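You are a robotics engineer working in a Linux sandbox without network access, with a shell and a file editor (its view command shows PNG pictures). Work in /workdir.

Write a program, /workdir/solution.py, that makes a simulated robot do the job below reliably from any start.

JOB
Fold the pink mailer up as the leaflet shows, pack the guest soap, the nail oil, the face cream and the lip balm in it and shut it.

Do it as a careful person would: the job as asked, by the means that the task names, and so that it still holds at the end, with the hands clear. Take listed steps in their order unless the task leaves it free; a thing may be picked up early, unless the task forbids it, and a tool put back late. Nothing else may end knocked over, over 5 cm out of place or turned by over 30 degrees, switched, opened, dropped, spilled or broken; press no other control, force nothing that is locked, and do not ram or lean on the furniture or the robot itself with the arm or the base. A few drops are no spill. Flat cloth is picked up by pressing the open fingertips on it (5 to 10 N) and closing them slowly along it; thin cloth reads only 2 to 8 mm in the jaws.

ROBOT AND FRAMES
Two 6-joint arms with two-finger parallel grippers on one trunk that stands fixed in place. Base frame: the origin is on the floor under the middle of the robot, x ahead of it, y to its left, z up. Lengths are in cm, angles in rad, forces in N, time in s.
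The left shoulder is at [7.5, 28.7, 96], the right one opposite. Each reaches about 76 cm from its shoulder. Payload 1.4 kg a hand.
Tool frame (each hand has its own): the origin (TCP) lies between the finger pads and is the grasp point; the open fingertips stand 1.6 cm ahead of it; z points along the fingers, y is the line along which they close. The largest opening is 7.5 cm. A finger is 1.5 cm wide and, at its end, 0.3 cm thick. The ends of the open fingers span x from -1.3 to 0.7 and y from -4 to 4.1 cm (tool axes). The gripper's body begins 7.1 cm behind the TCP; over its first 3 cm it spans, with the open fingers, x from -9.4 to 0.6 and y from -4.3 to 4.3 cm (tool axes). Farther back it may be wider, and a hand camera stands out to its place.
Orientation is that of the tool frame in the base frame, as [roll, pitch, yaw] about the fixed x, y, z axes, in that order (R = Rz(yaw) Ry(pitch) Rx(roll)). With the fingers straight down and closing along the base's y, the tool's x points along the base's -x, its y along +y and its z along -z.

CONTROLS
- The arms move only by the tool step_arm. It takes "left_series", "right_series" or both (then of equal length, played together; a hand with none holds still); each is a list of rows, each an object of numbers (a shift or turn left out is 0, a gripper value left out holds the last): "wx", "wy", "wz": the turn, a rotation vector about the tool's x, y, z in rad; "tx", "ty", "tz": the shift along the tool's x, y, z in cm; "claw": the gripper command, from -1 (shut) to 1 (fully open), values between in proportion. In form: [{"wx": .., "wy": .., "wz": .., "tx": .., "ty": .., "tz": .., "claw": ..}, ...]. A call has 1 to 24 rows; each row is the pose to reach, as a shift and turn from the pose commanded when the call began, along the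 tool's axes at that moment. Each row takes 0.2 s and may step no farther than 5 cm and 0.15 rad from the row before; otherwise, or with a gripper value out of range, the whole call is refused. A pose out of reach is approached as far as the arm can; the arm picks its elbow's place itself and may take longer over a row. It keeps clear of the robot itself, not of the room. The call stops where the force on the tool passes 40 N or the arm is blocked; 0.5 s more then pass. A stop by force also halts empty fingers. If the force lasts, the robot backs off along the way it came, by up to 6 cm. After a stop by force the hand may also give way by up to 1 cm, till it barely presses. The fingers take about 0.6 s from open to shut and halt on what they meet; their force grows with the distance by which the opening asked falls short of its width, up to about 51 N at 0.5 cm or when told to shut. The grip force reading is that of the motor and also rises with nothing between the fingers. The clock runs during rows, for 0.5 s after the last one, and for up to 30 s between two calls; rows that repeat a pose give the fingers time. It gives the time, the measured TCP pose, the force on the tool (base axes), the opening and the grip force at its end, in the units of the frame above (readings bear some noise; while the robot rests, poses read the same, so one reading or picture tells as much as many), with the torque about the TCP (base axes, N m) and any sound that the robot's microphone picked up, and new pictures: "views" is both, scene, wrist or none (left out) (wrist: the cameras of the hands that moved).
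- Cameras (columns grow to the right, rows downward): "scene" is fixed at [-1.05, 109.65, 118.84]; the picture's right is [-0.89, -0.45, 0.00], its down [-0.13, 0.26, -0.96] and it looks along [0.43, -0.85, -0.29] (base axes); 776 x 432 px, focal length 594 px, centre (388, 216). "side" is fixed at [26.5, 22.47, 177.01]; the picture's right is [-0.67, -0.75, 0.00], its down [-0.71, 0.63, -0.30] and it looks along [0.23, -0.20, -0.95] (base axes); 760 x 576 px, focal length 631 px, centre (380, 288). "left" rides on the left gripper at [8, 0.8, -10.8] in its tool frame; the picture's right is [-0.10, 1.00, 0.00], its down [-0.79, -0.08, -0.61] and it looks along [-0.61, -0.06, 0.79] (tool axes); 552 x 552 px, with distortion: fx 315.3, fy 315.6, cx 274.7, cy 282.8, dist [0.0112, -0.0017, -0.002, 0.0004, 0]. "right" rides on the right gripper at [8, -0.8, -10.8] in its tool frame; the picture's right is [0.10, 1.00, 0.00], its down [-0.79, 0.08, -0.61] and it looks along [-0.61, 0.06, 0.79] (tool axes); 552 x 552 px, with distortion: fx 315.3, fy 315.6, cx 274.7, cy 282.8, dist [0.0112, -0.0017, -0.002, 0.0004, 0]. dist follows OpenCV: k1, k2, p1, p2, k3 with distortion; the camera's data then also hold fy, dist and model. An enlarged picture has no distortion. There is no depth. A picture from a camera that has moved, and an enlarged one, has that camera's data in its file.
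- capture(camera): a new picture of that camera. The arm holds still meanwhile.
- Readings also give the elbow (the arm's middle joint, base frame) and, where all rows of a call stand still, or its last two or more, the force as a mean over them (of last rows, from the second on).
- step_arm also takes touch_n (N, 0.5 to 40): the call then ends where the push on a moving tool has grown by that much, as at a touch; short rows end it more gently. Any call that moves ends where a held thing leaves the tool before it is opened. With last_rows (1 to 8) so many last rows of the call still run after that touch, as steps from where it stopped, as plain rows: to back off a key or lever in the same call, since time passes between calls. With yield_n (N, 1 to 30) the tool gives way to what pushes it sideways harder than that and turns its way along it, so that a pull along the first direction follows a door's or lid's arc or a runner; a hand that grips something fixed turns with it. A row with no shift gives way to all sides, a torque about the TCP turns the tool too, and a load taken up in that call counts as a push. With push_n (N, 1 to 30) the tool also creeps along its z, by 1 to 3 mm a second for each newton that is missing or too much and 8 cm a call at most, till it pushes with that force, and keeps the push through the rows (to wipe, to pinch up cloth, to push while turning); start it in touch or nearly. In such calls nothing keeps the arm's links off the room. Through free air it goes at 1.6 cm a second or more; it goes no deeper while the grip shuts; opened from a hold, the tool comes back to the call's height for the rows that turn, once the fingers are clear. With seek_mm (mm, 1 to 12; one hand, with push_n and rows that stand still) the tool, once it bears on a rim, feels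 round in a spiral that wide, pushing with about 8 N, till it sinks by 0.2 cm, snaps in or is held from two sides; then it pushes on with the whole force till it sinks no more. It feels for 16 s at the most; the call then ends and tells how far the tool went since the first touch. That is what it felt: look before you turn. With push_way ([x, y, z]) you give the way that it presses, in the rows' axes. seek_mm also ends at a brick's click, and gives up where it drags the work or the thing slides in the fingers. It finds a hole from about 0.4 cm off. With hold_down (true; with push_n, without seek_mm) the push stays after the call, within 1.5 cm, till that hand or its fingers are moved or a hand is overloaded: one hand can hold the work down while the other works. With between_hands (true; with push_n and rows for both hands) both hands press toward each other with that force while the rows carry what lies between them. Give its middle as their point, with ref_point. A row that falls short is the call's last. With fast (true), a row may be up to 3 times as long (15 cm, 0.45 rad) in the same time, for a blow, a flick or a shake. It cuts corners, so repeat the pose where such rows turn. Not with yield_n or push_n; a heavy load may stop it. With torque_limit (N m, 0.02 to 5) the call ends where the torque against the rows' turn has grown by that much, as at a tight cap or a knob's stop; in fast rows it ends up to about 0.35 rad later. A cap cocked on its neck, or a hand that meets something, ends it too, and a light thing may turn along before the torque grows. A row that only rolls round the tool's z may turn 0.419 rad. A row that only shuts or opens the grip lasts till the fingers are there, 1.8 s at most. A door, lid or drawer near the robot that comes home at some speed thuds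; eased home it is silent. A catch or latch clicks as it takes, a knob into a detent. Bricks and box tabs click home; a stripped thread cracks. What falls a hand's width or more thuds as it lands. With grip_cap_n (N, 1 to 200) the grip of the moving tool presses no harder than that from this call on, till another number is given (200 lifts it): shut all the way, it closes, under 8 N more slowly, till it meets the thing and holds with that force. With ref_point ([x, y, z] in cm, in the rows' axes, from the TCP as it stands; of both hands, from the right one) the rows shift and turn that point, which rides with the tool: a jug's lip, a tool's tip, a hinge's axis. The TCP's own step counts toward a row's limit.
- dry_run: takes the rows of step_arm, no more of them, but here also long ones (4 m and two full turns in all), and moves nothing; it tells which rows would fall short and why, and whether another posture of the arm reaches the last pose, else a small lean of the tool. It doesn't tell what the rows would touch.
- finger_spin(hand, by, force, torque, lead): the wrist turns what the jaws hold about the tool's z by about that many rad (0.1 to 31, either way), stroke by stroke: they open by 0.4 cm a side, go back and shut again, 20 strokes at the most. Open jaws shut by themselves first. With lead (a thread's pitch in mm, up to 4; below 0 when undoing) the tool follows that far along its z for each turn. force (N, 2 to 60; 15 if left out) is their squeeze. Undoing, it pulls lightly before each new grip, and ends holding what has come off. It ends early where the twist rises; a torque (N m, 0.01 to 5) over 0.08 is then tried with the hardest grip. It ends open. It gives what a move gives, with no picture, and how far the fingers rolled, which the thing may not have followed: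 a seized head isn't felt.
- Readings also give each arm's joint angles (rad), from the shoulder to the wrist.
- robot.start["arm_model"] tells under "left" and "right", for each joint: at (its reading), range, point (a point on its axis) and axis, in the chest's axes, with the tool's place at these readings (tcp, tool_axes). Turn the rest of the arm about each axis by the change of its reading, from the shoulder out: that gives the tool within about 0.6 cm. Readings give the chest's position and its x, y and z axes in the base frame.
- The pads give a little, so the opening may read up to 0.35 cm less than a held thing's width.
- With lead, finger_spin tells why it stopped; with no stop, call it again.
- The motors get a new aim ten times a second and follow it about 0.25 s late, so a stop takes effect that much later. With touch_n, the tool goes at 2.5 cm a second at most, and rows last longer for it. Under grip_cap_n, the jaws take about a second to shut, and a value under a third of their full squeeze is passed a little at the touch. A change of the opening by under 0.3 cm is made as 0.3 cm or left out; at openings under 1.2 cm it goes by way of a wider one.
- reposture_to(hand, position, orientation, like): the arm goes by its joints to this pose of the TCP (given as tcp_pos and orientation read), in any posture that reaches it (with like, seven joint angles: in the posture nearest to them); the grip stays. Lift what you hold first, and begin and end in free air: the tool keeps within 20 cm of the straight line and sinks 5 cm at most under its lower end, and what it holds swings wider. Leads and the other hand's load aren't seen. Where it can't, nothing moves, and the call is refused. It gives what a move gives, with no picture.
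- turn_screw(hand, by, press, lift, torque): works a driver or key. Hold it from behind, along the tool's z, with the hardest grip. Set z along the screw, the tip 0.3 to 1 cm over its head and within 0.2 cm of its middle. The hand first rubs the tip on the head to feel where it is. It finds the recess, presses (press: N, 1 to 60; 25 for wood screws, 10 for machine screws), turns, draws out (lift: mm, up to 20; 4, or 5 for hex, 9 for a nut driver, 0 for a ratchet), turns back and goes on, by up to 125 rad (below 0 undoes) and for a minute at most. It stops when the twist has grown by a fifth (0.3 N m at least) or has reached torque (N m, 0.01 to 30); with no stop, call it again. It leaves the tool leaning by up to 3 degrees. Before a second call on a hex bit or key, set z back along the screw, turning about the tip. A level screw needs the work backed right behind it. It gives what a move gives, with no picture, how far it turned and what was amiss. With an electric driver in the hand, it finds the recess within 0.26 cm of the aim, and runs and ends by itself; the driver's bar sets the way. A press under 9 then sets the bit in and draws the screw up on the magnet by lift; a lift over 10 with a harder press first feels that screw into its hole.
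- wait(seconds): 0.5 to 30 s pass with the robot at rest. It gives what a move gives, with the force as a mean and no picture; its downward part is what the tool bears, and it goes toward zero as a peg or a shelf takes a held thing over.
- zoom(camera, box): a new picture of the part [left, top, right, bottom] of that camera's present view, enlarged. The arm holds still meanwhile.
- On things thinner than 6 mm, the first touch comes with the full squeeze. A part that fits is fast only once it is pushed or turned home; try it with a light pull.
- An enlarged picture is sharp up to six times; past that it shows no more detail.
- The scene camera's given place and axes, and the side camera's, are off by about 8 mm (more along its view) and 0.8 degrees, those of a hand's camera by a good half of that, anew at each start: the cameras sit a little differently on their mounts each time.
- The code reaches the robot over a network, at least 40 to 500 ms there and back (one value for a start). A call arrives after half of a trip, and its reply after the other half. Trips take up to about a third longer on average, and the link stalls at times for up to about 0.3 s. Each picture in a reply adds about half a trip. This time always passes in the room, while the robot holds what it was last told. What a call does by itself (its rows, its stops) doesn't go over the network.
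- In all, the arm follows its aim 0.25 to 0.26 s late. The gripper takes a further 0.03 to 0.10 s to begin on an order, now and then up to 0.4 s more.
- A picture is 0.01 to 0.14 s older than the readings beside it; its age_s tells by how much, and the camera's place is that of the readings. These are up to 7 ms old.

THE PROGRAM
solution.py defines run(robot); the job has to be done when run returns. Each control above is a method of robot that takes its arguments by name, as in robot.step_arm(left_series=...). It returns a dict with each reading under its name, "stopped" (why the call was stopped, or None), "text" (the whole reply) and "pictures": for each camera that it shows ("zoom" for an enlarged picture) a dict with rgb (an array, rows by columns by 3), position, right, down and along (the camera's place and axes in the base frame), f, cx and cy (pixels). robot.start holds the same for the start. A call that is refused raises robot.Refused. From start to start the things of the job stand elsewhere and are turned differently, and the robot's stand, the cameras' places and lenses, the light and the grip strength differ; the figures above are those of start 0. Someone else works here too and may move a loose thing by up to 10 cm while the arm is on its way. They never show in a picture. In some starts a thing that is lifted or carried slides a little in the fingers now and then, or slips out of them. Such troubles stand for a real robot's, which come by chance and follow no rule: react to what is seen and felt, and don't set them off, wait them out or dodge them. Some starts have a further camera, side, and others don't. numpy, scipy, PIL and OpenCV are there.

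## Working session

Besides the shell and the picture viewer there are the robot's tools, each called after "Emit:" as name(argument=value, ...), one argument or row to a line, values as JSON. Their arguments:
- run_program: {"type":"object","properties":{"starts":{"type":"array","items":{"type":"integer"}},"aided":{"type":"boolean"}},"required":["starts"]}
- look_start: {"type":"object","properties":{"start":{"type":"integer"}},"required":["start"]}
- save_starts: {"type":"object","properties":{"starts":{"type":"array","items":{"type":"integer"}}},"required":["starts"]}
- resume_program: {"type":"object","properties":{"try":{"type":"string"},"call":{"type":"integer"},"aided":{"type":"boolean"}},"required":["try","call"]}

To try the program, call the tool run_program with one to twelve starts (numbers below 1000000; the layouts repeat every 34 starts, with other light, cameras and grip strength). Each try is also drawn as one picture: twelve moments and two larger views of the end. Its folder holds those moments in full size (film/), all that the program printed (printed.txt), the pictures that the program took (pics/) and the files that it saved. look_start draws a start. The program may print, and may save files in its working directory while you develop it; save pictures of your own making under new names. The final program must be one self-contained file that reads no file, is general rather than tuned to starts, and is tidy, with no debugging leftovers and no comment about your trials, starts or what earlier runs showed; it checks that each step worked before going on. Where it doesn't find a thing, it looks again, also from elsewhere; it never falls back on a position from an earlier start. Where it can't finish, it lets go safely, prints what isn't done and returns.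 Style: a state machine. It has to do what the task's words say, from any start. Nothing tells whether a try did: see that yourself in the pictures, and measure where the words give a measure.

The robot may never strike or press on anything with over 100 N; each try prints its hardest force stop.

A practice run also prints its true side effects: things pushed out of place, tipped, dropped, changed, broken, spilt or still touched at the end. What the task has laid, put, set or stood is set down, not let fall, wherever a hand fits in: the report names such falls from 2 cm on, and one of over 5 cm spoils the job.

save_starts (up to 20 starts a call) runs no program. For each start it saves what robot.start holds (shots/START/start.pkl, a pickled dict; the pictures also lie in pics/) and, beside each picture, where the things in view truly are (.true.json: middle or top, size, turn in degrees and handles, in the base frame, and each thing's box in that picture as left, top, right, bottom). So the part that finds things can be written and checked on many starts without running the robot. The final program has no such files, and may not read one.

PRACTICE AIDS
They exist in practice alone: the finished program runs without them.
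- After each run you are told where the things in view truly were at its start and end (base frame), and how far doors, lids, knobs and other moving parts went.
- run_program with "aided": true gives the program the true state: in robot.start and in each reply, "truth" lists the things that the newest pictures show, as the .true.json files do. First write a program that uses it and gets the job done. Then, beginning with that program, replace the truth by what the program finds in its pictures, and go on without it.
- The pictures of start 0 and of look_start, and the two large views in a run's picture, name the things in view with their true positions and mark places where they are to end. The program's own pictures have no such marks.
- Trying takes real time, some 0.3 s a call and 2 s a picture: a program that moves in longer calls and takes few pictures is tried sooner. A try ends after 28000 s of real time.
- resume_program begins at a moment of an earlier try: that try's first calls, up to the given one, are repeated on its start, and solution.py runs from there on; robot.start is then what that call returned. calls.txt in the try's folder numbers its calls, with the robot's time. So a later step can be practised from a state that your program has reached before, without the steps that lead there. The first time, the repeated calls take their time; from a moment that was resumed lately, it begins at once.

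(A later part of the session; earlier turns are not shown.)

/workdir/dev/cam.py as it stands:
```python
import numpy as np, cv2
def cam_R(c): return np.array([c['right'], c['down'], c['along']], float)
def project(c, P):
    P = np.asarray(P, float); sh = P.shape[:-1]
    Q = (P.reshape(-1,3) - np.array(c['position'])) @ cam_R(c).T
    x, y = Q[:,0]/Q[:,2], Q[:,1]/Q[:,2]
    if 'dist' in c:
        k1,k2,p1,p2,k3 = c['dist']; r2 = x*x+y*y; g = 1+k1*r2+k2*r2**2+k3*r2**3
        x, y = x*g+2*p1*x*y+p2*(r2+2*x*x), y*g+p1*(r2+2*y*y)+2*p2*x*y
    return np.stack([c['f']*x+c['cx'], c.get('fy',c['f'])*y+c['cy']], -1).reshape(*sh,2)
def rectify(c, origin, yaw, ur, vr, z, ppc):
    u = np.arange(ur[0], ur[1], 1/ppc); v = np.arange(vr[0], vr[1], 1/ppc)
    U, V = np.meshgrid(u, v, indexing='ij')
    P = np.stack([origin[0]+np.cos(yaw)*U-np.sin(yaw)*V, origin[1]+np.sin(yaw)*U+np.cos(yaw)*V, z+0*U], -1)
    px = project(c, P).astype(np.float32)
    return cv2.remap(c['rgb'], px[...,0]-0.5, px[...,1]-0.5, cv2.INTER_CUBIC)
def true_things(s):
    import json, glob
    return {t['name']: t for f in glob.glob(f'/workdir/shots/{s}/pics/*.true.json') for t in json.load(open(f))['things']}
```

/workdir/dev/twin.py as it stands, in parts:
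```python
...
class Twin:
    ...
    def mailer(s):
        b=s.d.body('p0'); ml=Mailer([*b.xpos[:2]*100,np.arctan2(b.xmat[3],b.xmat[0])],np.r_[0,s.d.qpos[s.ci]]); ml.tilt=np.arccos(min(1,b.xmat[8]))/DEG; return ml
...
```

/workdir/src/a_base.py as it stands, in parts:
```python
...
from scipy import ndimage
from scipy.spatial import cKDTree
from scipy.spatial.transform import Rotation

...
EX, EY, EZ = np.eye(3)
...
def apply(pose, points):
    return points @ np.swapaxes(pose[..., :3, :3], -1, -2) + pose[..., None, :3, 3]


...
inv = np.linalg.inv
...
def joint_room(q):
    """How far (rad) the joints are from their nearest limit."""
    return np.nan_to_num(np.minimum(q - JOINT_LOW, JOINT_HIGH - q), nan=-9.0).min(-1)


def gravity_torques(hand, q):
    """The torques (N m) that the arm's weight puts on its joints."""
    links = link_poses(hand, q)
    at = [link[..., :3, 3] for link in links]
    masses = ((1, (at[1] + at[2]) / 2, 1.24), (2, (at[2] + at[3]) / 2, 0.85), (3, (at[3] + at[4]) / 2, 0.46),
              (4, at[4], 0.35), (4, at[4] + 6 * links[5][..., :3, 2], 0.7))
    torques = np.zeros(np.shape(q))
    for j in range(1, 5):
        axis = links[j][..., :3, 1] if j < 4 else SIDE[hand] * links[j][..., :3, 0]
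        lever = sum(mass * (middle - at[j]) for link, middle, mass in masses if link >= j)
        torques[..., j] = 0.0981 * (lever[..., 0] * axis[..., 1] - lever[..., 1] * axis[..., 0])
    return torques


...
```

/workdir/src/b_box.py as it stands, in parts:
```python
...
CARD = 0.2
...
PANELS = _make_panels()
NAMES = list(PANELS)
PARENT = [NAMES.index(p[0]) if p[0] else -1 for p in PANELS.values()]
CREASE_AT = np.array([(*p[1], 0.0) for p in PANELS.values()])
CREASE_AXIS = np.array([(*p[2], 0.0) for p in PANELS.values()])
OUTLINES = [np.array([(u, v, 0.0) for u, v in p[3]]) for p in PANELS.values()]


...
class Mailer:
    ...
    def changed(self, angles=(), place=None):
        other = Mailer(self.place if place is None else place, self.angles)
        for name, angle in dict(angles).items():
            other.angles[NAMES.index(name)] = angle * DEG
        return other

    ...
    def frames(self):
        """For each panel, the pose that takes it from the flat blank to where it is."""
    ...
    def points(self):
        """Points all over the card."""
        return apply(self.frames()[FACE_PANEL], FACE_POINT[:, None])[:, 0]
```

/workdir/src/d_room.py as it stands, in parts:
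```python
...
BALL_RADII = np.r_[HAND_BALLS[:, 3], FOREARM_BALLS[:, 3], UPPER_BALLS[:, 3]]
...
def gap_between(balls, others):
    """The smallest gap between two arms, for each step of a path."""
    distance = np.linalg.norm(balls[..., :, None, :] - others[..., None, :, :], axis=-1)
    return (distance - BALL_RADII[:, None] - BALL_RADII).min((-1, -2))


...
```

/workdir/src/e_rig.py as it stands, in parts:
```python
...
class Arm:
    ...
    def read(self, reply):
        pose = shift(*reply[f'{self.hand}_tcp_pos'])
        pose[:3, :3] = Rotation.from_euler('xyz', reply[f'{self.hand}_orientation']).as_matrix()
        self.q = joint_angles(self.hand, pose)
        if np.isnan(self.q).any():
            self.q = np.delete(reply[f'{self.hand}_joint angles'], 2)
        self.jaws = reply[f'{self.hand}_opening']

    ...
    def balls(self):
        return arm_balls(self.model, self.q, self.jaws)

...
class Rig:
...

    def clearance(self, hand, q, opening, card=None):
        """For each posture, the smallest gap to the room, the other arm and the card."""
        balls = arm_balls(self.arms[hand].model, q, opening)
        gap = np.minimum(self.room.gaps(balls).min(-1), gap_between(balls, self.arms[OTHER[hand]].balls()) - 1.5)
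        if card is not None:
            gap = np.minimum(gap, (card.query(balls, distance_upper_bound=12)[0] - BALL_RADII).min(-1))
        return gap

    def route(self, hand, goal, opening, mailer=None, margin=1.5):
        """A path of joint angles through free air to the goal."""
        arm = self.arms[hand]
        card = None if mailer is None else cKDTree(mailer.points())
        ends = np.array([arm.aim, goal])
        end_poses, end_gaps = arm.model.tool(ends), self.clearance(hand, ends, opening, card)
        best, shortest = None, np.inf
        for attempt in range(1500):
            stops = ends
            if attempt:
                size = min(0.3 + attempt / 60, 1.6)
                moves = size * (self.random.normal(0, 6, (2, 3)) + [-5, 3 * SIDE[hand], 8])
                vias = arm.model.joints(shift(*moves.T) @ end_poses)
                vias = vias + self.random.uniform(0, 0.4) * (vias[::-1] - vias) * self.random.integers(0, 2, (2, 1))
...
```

View /workdir/pics/leaf.png

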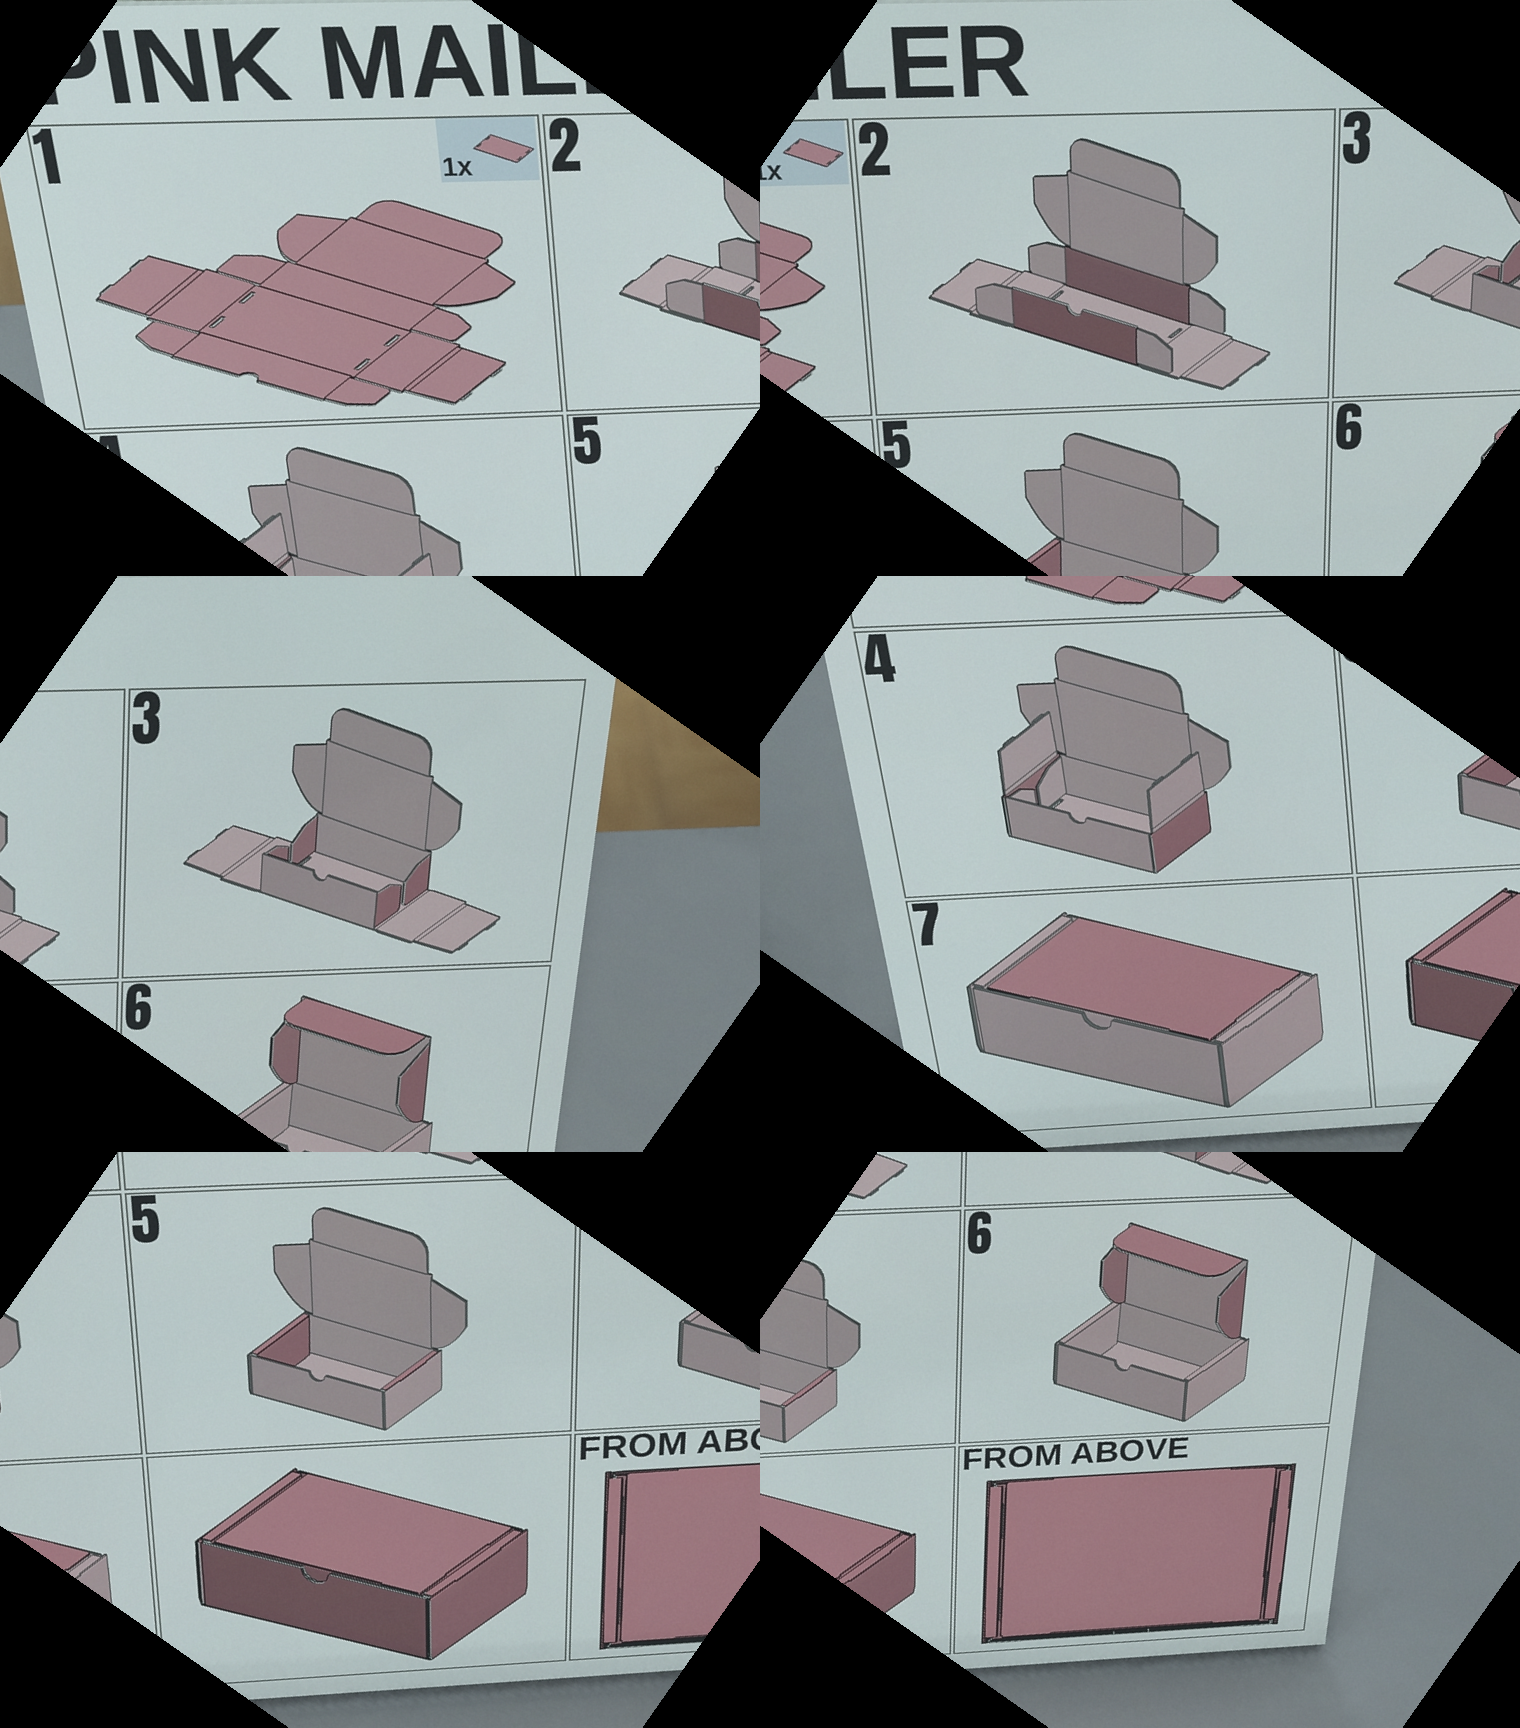

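View /workdir/pics/sides_a.png

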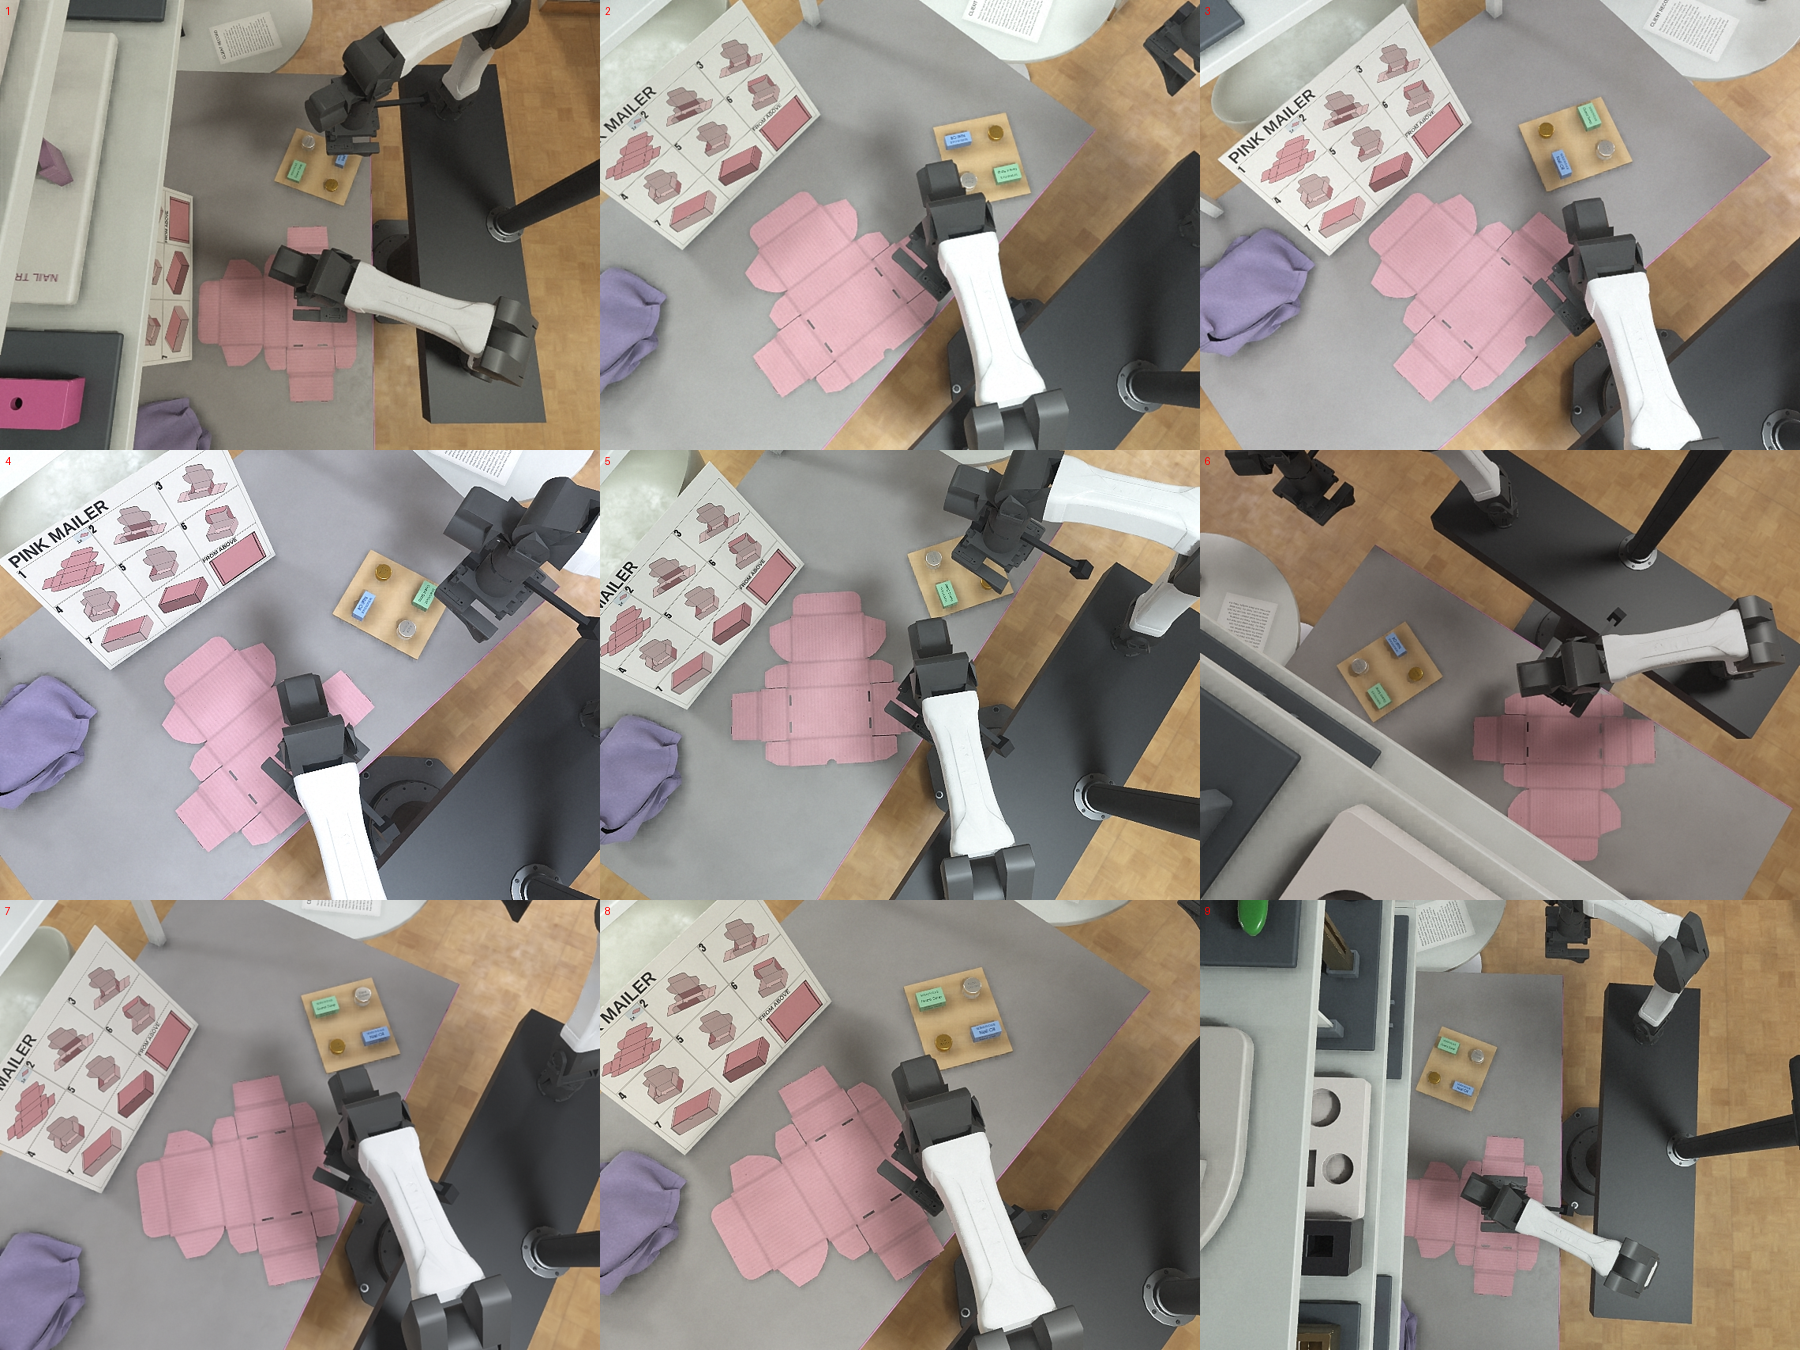

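View /workdir/start0/pics/000_scene.png

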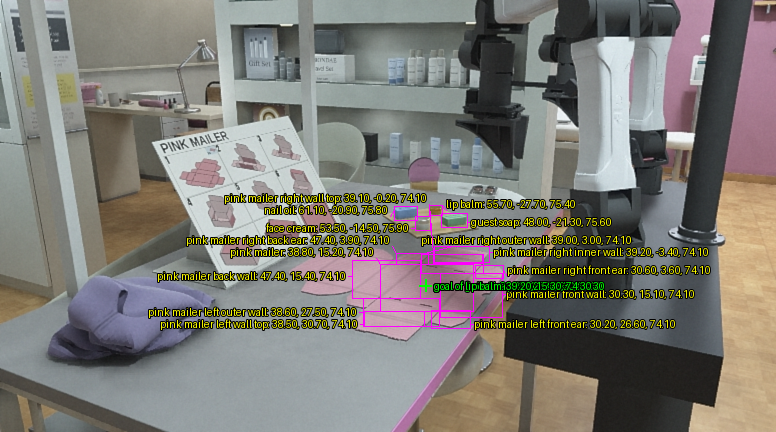

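```bash
cd /workdir && python -c "
import sys; sys.path.insert(0,'dev')
from cam import true_things
import numpy as np, json
for n in range(23):
    T=true_things(n); m=T['pink mailer']
    its=[T[k]['centre'][:2] for k in ('guest soap','nail oil','face cream','lip balm') if k in T]
    print(n, m['centre'][:2], round((m['yaw']+90+180)%360-180), 'items', np.round(np.mean(its,0)), len(its), [k for k in T if not k.startswith('pink') and k not in ('guest soap','nail oil','face cream','lip balm')])
T=true_things(0)
for k,v in T.items(): print(json.dumps(v)[:260])
"
```

```text
0 [38.8, 15.2] 1 items [ 55. -21.] 4 []
1 [41.2, 19.0] 1 items [ 38. -20.] 4 []
2 [42.3, 26.3] -6 items [ 47. -16.] 4 []
3 [46.2, 23.2] 8 items [ 61. -14.] 4 []
4 [42.2, 14.6] -5 items [ 48. -25.] 4 []
5 [48.5, 15.6] -52 items [ 43. -28.] 4 ['gift goods board']
6 [39.2, 12.3] 35 items [ 51. -32.] 4 []
7 [45.3, 10.2] 41 items [ 48. -28.] 4 []
8 [48.7, 15.2] 74 items [ 54. -21.] 4 []
9 [41.1, 20.5] -1 items [ 56. -20.] 4 []
10 [44.2, 32.1] 24 items [ 50. -18.] 4 []
11 [49.3, 16.5] 8 items [ 42. -27.] 4 ['gift goods board']
12 [42.7, 6.5] -17 items [ 38. -34.] 4 ['gift goods board']
13 [52.0, 31.4] 116 items [ 44. -17.] 4 ['gift goods board']
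14 [45.2, 18.6] 44 items [ 37. -18.] 4 ['gift goods board']
15 [35.4, 8.7] 1 items [ 43. -29.] 4 ['gift goods board']
16 [38.5, 13.6] -14 items [ 31. -33.] 4 ['gift goods board']
17 [36.2, 28.8] 30 items [ 47. -14.] 4 []
18 [33.6, 25.7] 9 items [ 36. -13.] 4 ['gift goods board']
19 [38.1, 25.3] -11 items [ 45. -16.] 4 []
20 [43.2, 31.1] -2 items [52. -4.] 4 []
21 [43.8, 25.7] 5 items [ 51. -15.] 4 []
22 [47.2, 32.9] -90 items [ 44. -11.] 4 []
{"name": "pink mailer", "centre": [38.8, 15.2, 74.1], "size": [18.6, 11.3, 0.3], "yaw": -89.0, "tilt": 0, "foot_top_z": [74.0, 74.3], "box": [261, 187, 421, 275]}
{"name": "guest soap", "centre": [48.0, -21.3, 75.6], "size": [5.4, 3.4, 2.0], "yaw": 52.0, "tilt": 0, "foot_top_z": [74.6, 76.6], "box": [63, 286, 112, 323]}
{"name": "pink mailer inside", "top": [39.2, 15.3, 74.3], "size": [14.2, 8.6], "yaw": -89.0}
{"name": "nail oil", "centre": [61.1, -20.9, 75.8], "size": [5.6, 2.4, 2.4], "yaw": 52.0, "tilt": 0, "foot_top_z": [74.6, 77.0], "box": [105, 345, 115, 355]}
{"name": "face cream", "centre": [53.5, -14.5, 75.9], "size": [3.6, 3.6, 2.6], "yaw": 52.0, "tilt": 0, "foot_top_z": [74.6, 77.2], "box": [130, 316, 145, 331]}
{"name": "lip balm", "centre": [55.7, -27.7, 75.4], "size": [3.4, 3.4, 1.7], "yaw": 52.0, "tilt": 0, "foot_top_z": [74.6, 76.3], "box": [56, 329, 83, 349]}
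{"name": "pink mailer right front ear", "centre": [30.6, 3.6, 74.1], "handles": [[31.0, 1.7, 74.1]], "moves": "turns", "axis": [-1.0, -0.02, 0.0], "pivot": [30.4, 6.1, 74.1], "now": -0.0, "shut_open": [90.0, 0.0], "box": [214, 150, 263, 200]}
{"name": "pink mailer front wall", "centre": [30.3, 15.1, 74.1], "moves": "turns", "axis": [-0.02, 1.0, 0.0], "pivot": [33.2, 15.1, 74.1], "now": 0.0, "shut_open": [90.0, 0.0], "box": [258, 134, 430, 199]}
{"name": "pink mailer right outer wall", "centre": [39.0, 3.0, 74.1], "moves": "turns", "axis": [-1.0, -0.02, 0.0], "pivot": [39.0, 5.9, 74.1], "now": -0.0, "shut_open": [90.0, 0.0], "box": [212, 198, 269, 277]}
{"name": "pink mailer right wall top", "centre": [39.1, -0.2, 74.1], "moves": "turns", "axis": [-1.0, -0.02, 0.0], "pivot": [39.1, 0.1, 74.1], "now": 0.0, "shut_open": [90.0, 0.0], "box": [208, 204, 228, 275]}
{"name": "pink mailer right inner wall", "centre": [39.2, -3.4, 74.1], "handles": [[39.2, -5.5, 74.1]], "moves": "turns", "axis": [-1.0, -0.02, 0.0], "pivot": [39.1, -0.6, 74.1], "now": 0.0, "shut_open": [90.0, 0.0], "box": [163, 204, 224, 275]}
{"name": "pink mailer left front ear", "centre": [30.2, 26.6, 74.1], "handles": [[30.5, 28.5, 74.1]], "moves": "turns", "axis": [1.0, 0.02, 0.0], "pivot": [30.0, 24.1, 74.1], "now": -0.0, "shut_open": [90.0, 0.0], "box": [418, 136, 476, 185]}
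{"name": "pink mailer right back ear", "centre": [47.4, 3.9, 74.1], "handles": [[47.1, 2.0, 74.1]], "moves": "turns", "axis": [-1.0, -0.02, 0.0], "pivot": [47.6, 6.4, 74.1], "now": 0.0, "shut_open": [90.0, 0.0], "box": [236, 275, 274, 303]}
{"name": "pink mailer back wall", "centre": [47.4, 15.4, 74.1], "moves": "turns", "axis": [0.02, -1.0, 0.0], "pivot": [44.5, 15.4, 74.1], "now": -0.0, "shut_open": [90.0, 0.0], "box": [271, 266, 400, 304]}
{"name": "pink mailer left outer wall", "centre": [38.6, 27.5, 74.1], "moves": "turns", "axis": [1.0, 0.02, 0.0], "pivot": [38.6, 24.6, 74.1], "now": -0.0, "shut_open": [90.0, 0.0], "box": [402, 183, 473, 267]}
{"name": "pink mailer left wall top", "centre": [38.5, 30.7, 74.1], "moves": "turns", "axis": [1.0, 0.02, 0.0], "pivot": [38.5, 30.4, 74.1], "now": 0.0, "shut_open": [90.0, 0.0], "box": [447, 186, 477, 262]}
```

```bash
cd /workdir
python - <<'EOF'
import re
s=open('src/a_base.py').read()
s=s.replace("from scipy.spatial import cKDTree\n","from scipy.spatial import ConvexHull\nfrom scipy.spatial.distance import cdist\n")
s=s.replace('''def gravity_torques''','''def ease(q, elbow=0.85):
    """Like joint_room, but a stretched arm, which is less exact, counts as a limit too."""
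    return np.fmin(joint_room(q), q[..., 2] - elbow)


def gravity_torques''')
open('src/a_base.py','w').write(s)
s=open('src/b_box.py').read()
s=s.replace('''for p in PANELS.values()]


def _ancestry''','''for p in PANELS.values()]
HULLS = [ConvexHull(outline[:, :2]).equations for outline in OUTLINES]


def _ancestry''')
s+='''
    def distance(self, points, panels=NAMES):
        """How far points are from the card."""
        nearest = np.inf
        flat = np.ascontiguousarray(points.reshape(-1, 3).T, np.float32)
        for name, back, hull in zip(NAMES, inv(self.frames()), HULLS):
            if name in panels:
                planes = np.r_[back[2:3], hull @ back[[0, 1, 3]]].astype(np.float32)
                beyond = planes[:, :3] @ flat + planes[:, 3:]
                nearest = np.minimum(nearest, beyond[0]**2 + np.maximum(beyond[1:].max(0), 0)**2)
        return np.sqrt(nearest).reshape(points.shape[:-1]) - CARD / 2

    def by_crease(self, name, along, radius, angle=None, behind=0.0):
        """A point of the mailer's frame on a panel folded to an angle, or so far behind its outer face."""
        i = NAMES.index(name)
        shape = self if angle is None else self.changed({name: angle})
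        flat = CREASE_AT[i] + np.multiply.outer(along, np.abs(CREASE_AXIS[i])) + radius * np.cross(EZ, CREASE_AXIS[i])
        return apply(inv(self.pose) @ shape.frames()[i], np.atleast_2d(flat - (behind + CARD / 2) * EZ))
'''
open('src/b_box.py','w').write(s)
s=open('src/e_rig.py').read()
s=s.replace('''    def clearance(self, hand, q, opening, card=None):''','''    def clearance(self, hand, q, opening, mailer=None):''')
s=s.replace('''        if card is not None:
            gap = np.minimum(gap, (card.query(balls, distance_upper_bound=12)[0] - BALL_RADII).min(-1))''','''        if mailer is not None:
            gap = np.minimum(gap, (mailer.distance(balls) - BALL_RADII).min(-1))''')
s=s.replace("        card = None if mailer is None else cKDTree(mailer.points())\n","")
s=s.replace("opening, card)","opening, mailer)").replace("None if mailer is None else cKDTree(mailer.points())","mailer")
open('src/e_rig.py','w').write(s)
s=open('src/d_room.py').read()
s=s.replace('''    """The smallest gap between two arms, for each step of a path."""
    distance = np.linalg.norm(balls[..., :, None, :] - others[..., None, :, :], axis=-1)
    return (distance - BALL_RADII[:, None] - BALL_RADII).min((-1, -2))''','''    """For each posture of one arm, its smallest gap to the other arm in any of its postures."""
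    others = others.reshape(-1, 3)
    distance = (cdist(balls.reshape(-1, 3), others) - np.resize(BALL_RADII, len(others))).min(1)
    return (distance.reshape(balls.shape[:-1]) - BALL_RADII).min(-1)''')
open('src/d_room.py','w').write(s)
EOF
cat dev/e6.py; grep -n "def " dev/devc.py; ls runs/012_start15 | head -50; tail -5 runs/012_start15/calls.txt | cut -c1-300; grep -h -i "short\|reach" runs/012*/printed.txt | head
```

```text
def run(robot):
    d = Dev(robot)
    C = np.array([35.4, 8.7, 74.])
    Rr = rot(EX, 0.5) @ down(0.0)
    d.go('left', [35, 33, 90], down(0), 1)
    d.go('right', at(Rr, C+[0,-7,8], [0,0,1.6]), Rr, -1)
    d.go('right', at(Rr, C+[0,-7,-2.5], [0,0,1.6]), step=1)
    R0 = down(0); tip = [0,3.75,1.6]
    def mv(v, z, t, claw=None, step=0.6, look=False):
        Rl = rot(EX, t) @ R0
        d.go('left', at(Rl, C+[0,v,z], tip), Rl, claw, step=step, say=look)
        if look:
            r = d.look('scene', C+[0,14,5], 40); d.angles(r)
    mv(22.5,4,-0.2,1,3); mv(22.5,-0.8,-0.2); mv(19,-0.8,-0.2); mv(19,1.2,-0.2); mv(19,2,-0.35); mv(18.7,3,-0.5); mv(18,5,-0.7, look=True)
    mv(16.5,7,-0.9); mv(14,8.5,-1.0, look=True); mv(11.5,9.3,-1.0, look=True)
    mv(16,9.3,-1.0); mv(24,9,-1.0, step=2, look=True)
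    robot.wait(seconds=20); d.angles(d.look('scene', C+[0,14,5], 40))
    tip = [0,0,1.6]
    mv(24,3,-1.0,-1,step=2)
    mv(13,4,-1.0,step=1, look=True)
    mv(9,4.5,-1.0,look=True)
    mv(20,4.5,-1.0,step=2,look=True)
    mv(9,4.5,-1.0,step=2); mv(6,4.5,-0.9,look=True)
    mv(20,4.5,-1.0,step=2,look=True)
    mv(9,4.5,-1.0,step=2); mv(6,4.5,-0.9); mv(4,3.5,-0.6,look=True)
    mv(6,4.5,-0.9); mv(20,4.5,-1.0,step=2,look=True)
    robot.wait(seconds=30); d.angles(d.look('scene', C+[0,14,5], 40))
2:    def __init__(s, robot):
7:    def meas(s, h): return np.array(s.last[h+'_tcp_pos'], float), from_rpy(s.last[h+'_orientation'])
8:    def note(s, r, tag=''):
11:    def rows(s, h, poses):
17:    def play(s, paths, **kw):
31:    def line(s, h, p, R=None, claw=None, step=3., turn=0.12, start=None):
37:    def go(s, h, p, R=None, claw=None, step=3., say=False, **kw):
41:    def show(s, h):
44:    def angles(s, r=None):
48:    def look(s, cam, P, size):
56:    def fixed(s, cam):
61:def at(R, P, tip): return np.array(P, float) - R @ np.array(tip, float)
62:def jline(h, a, b, claw, step=4., turn=0.13):
calls.txt
errors.pkl
film
film.png
pics
printed.txt
solution.py
view000l.pkl
view000r.pkl
view003l.pkl
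view005l.pkl
view007l.pkl
view009l.pkl
view011l.pkl
view013l.pkl
view016l.pkl
view018l.pkl
view020l.pkl
view022l.pkl
view024l.pkl
view026l.pkl
view029r.pkl
view031r.pkl
view033r.pkl
view035r.pkl
view037r.pkl
view040r.pkl
view042r.pkl
view044r.pkl
view046r.pkl
view054r.pkl
view064l.pkl
view072l.pkl
68 114.7 s step_arm
69 116.7 s step_arm
70 119.9 s step_arm
71 123.9 s step_arm
72 124.0 s capture
   [call 34 ] right hand out of reach, approached as far as the arm can: row 2 (row 2: the arm would meet the other arm; short by 0.4 cm and 0.017 rad)
   [call 40 ] right hand out of reach, approached as far as the arm can: row 5 (row 5: the arm can't take that pose from this posture; short by 0.3 cm and 0.052 rad)
   [call 42 ] right hand out of reach, approached as far as the arm can: row 16 (row 16: the arm would meet the robot's body; short by 1.2 cm and 0.052 rad)
no reach
```

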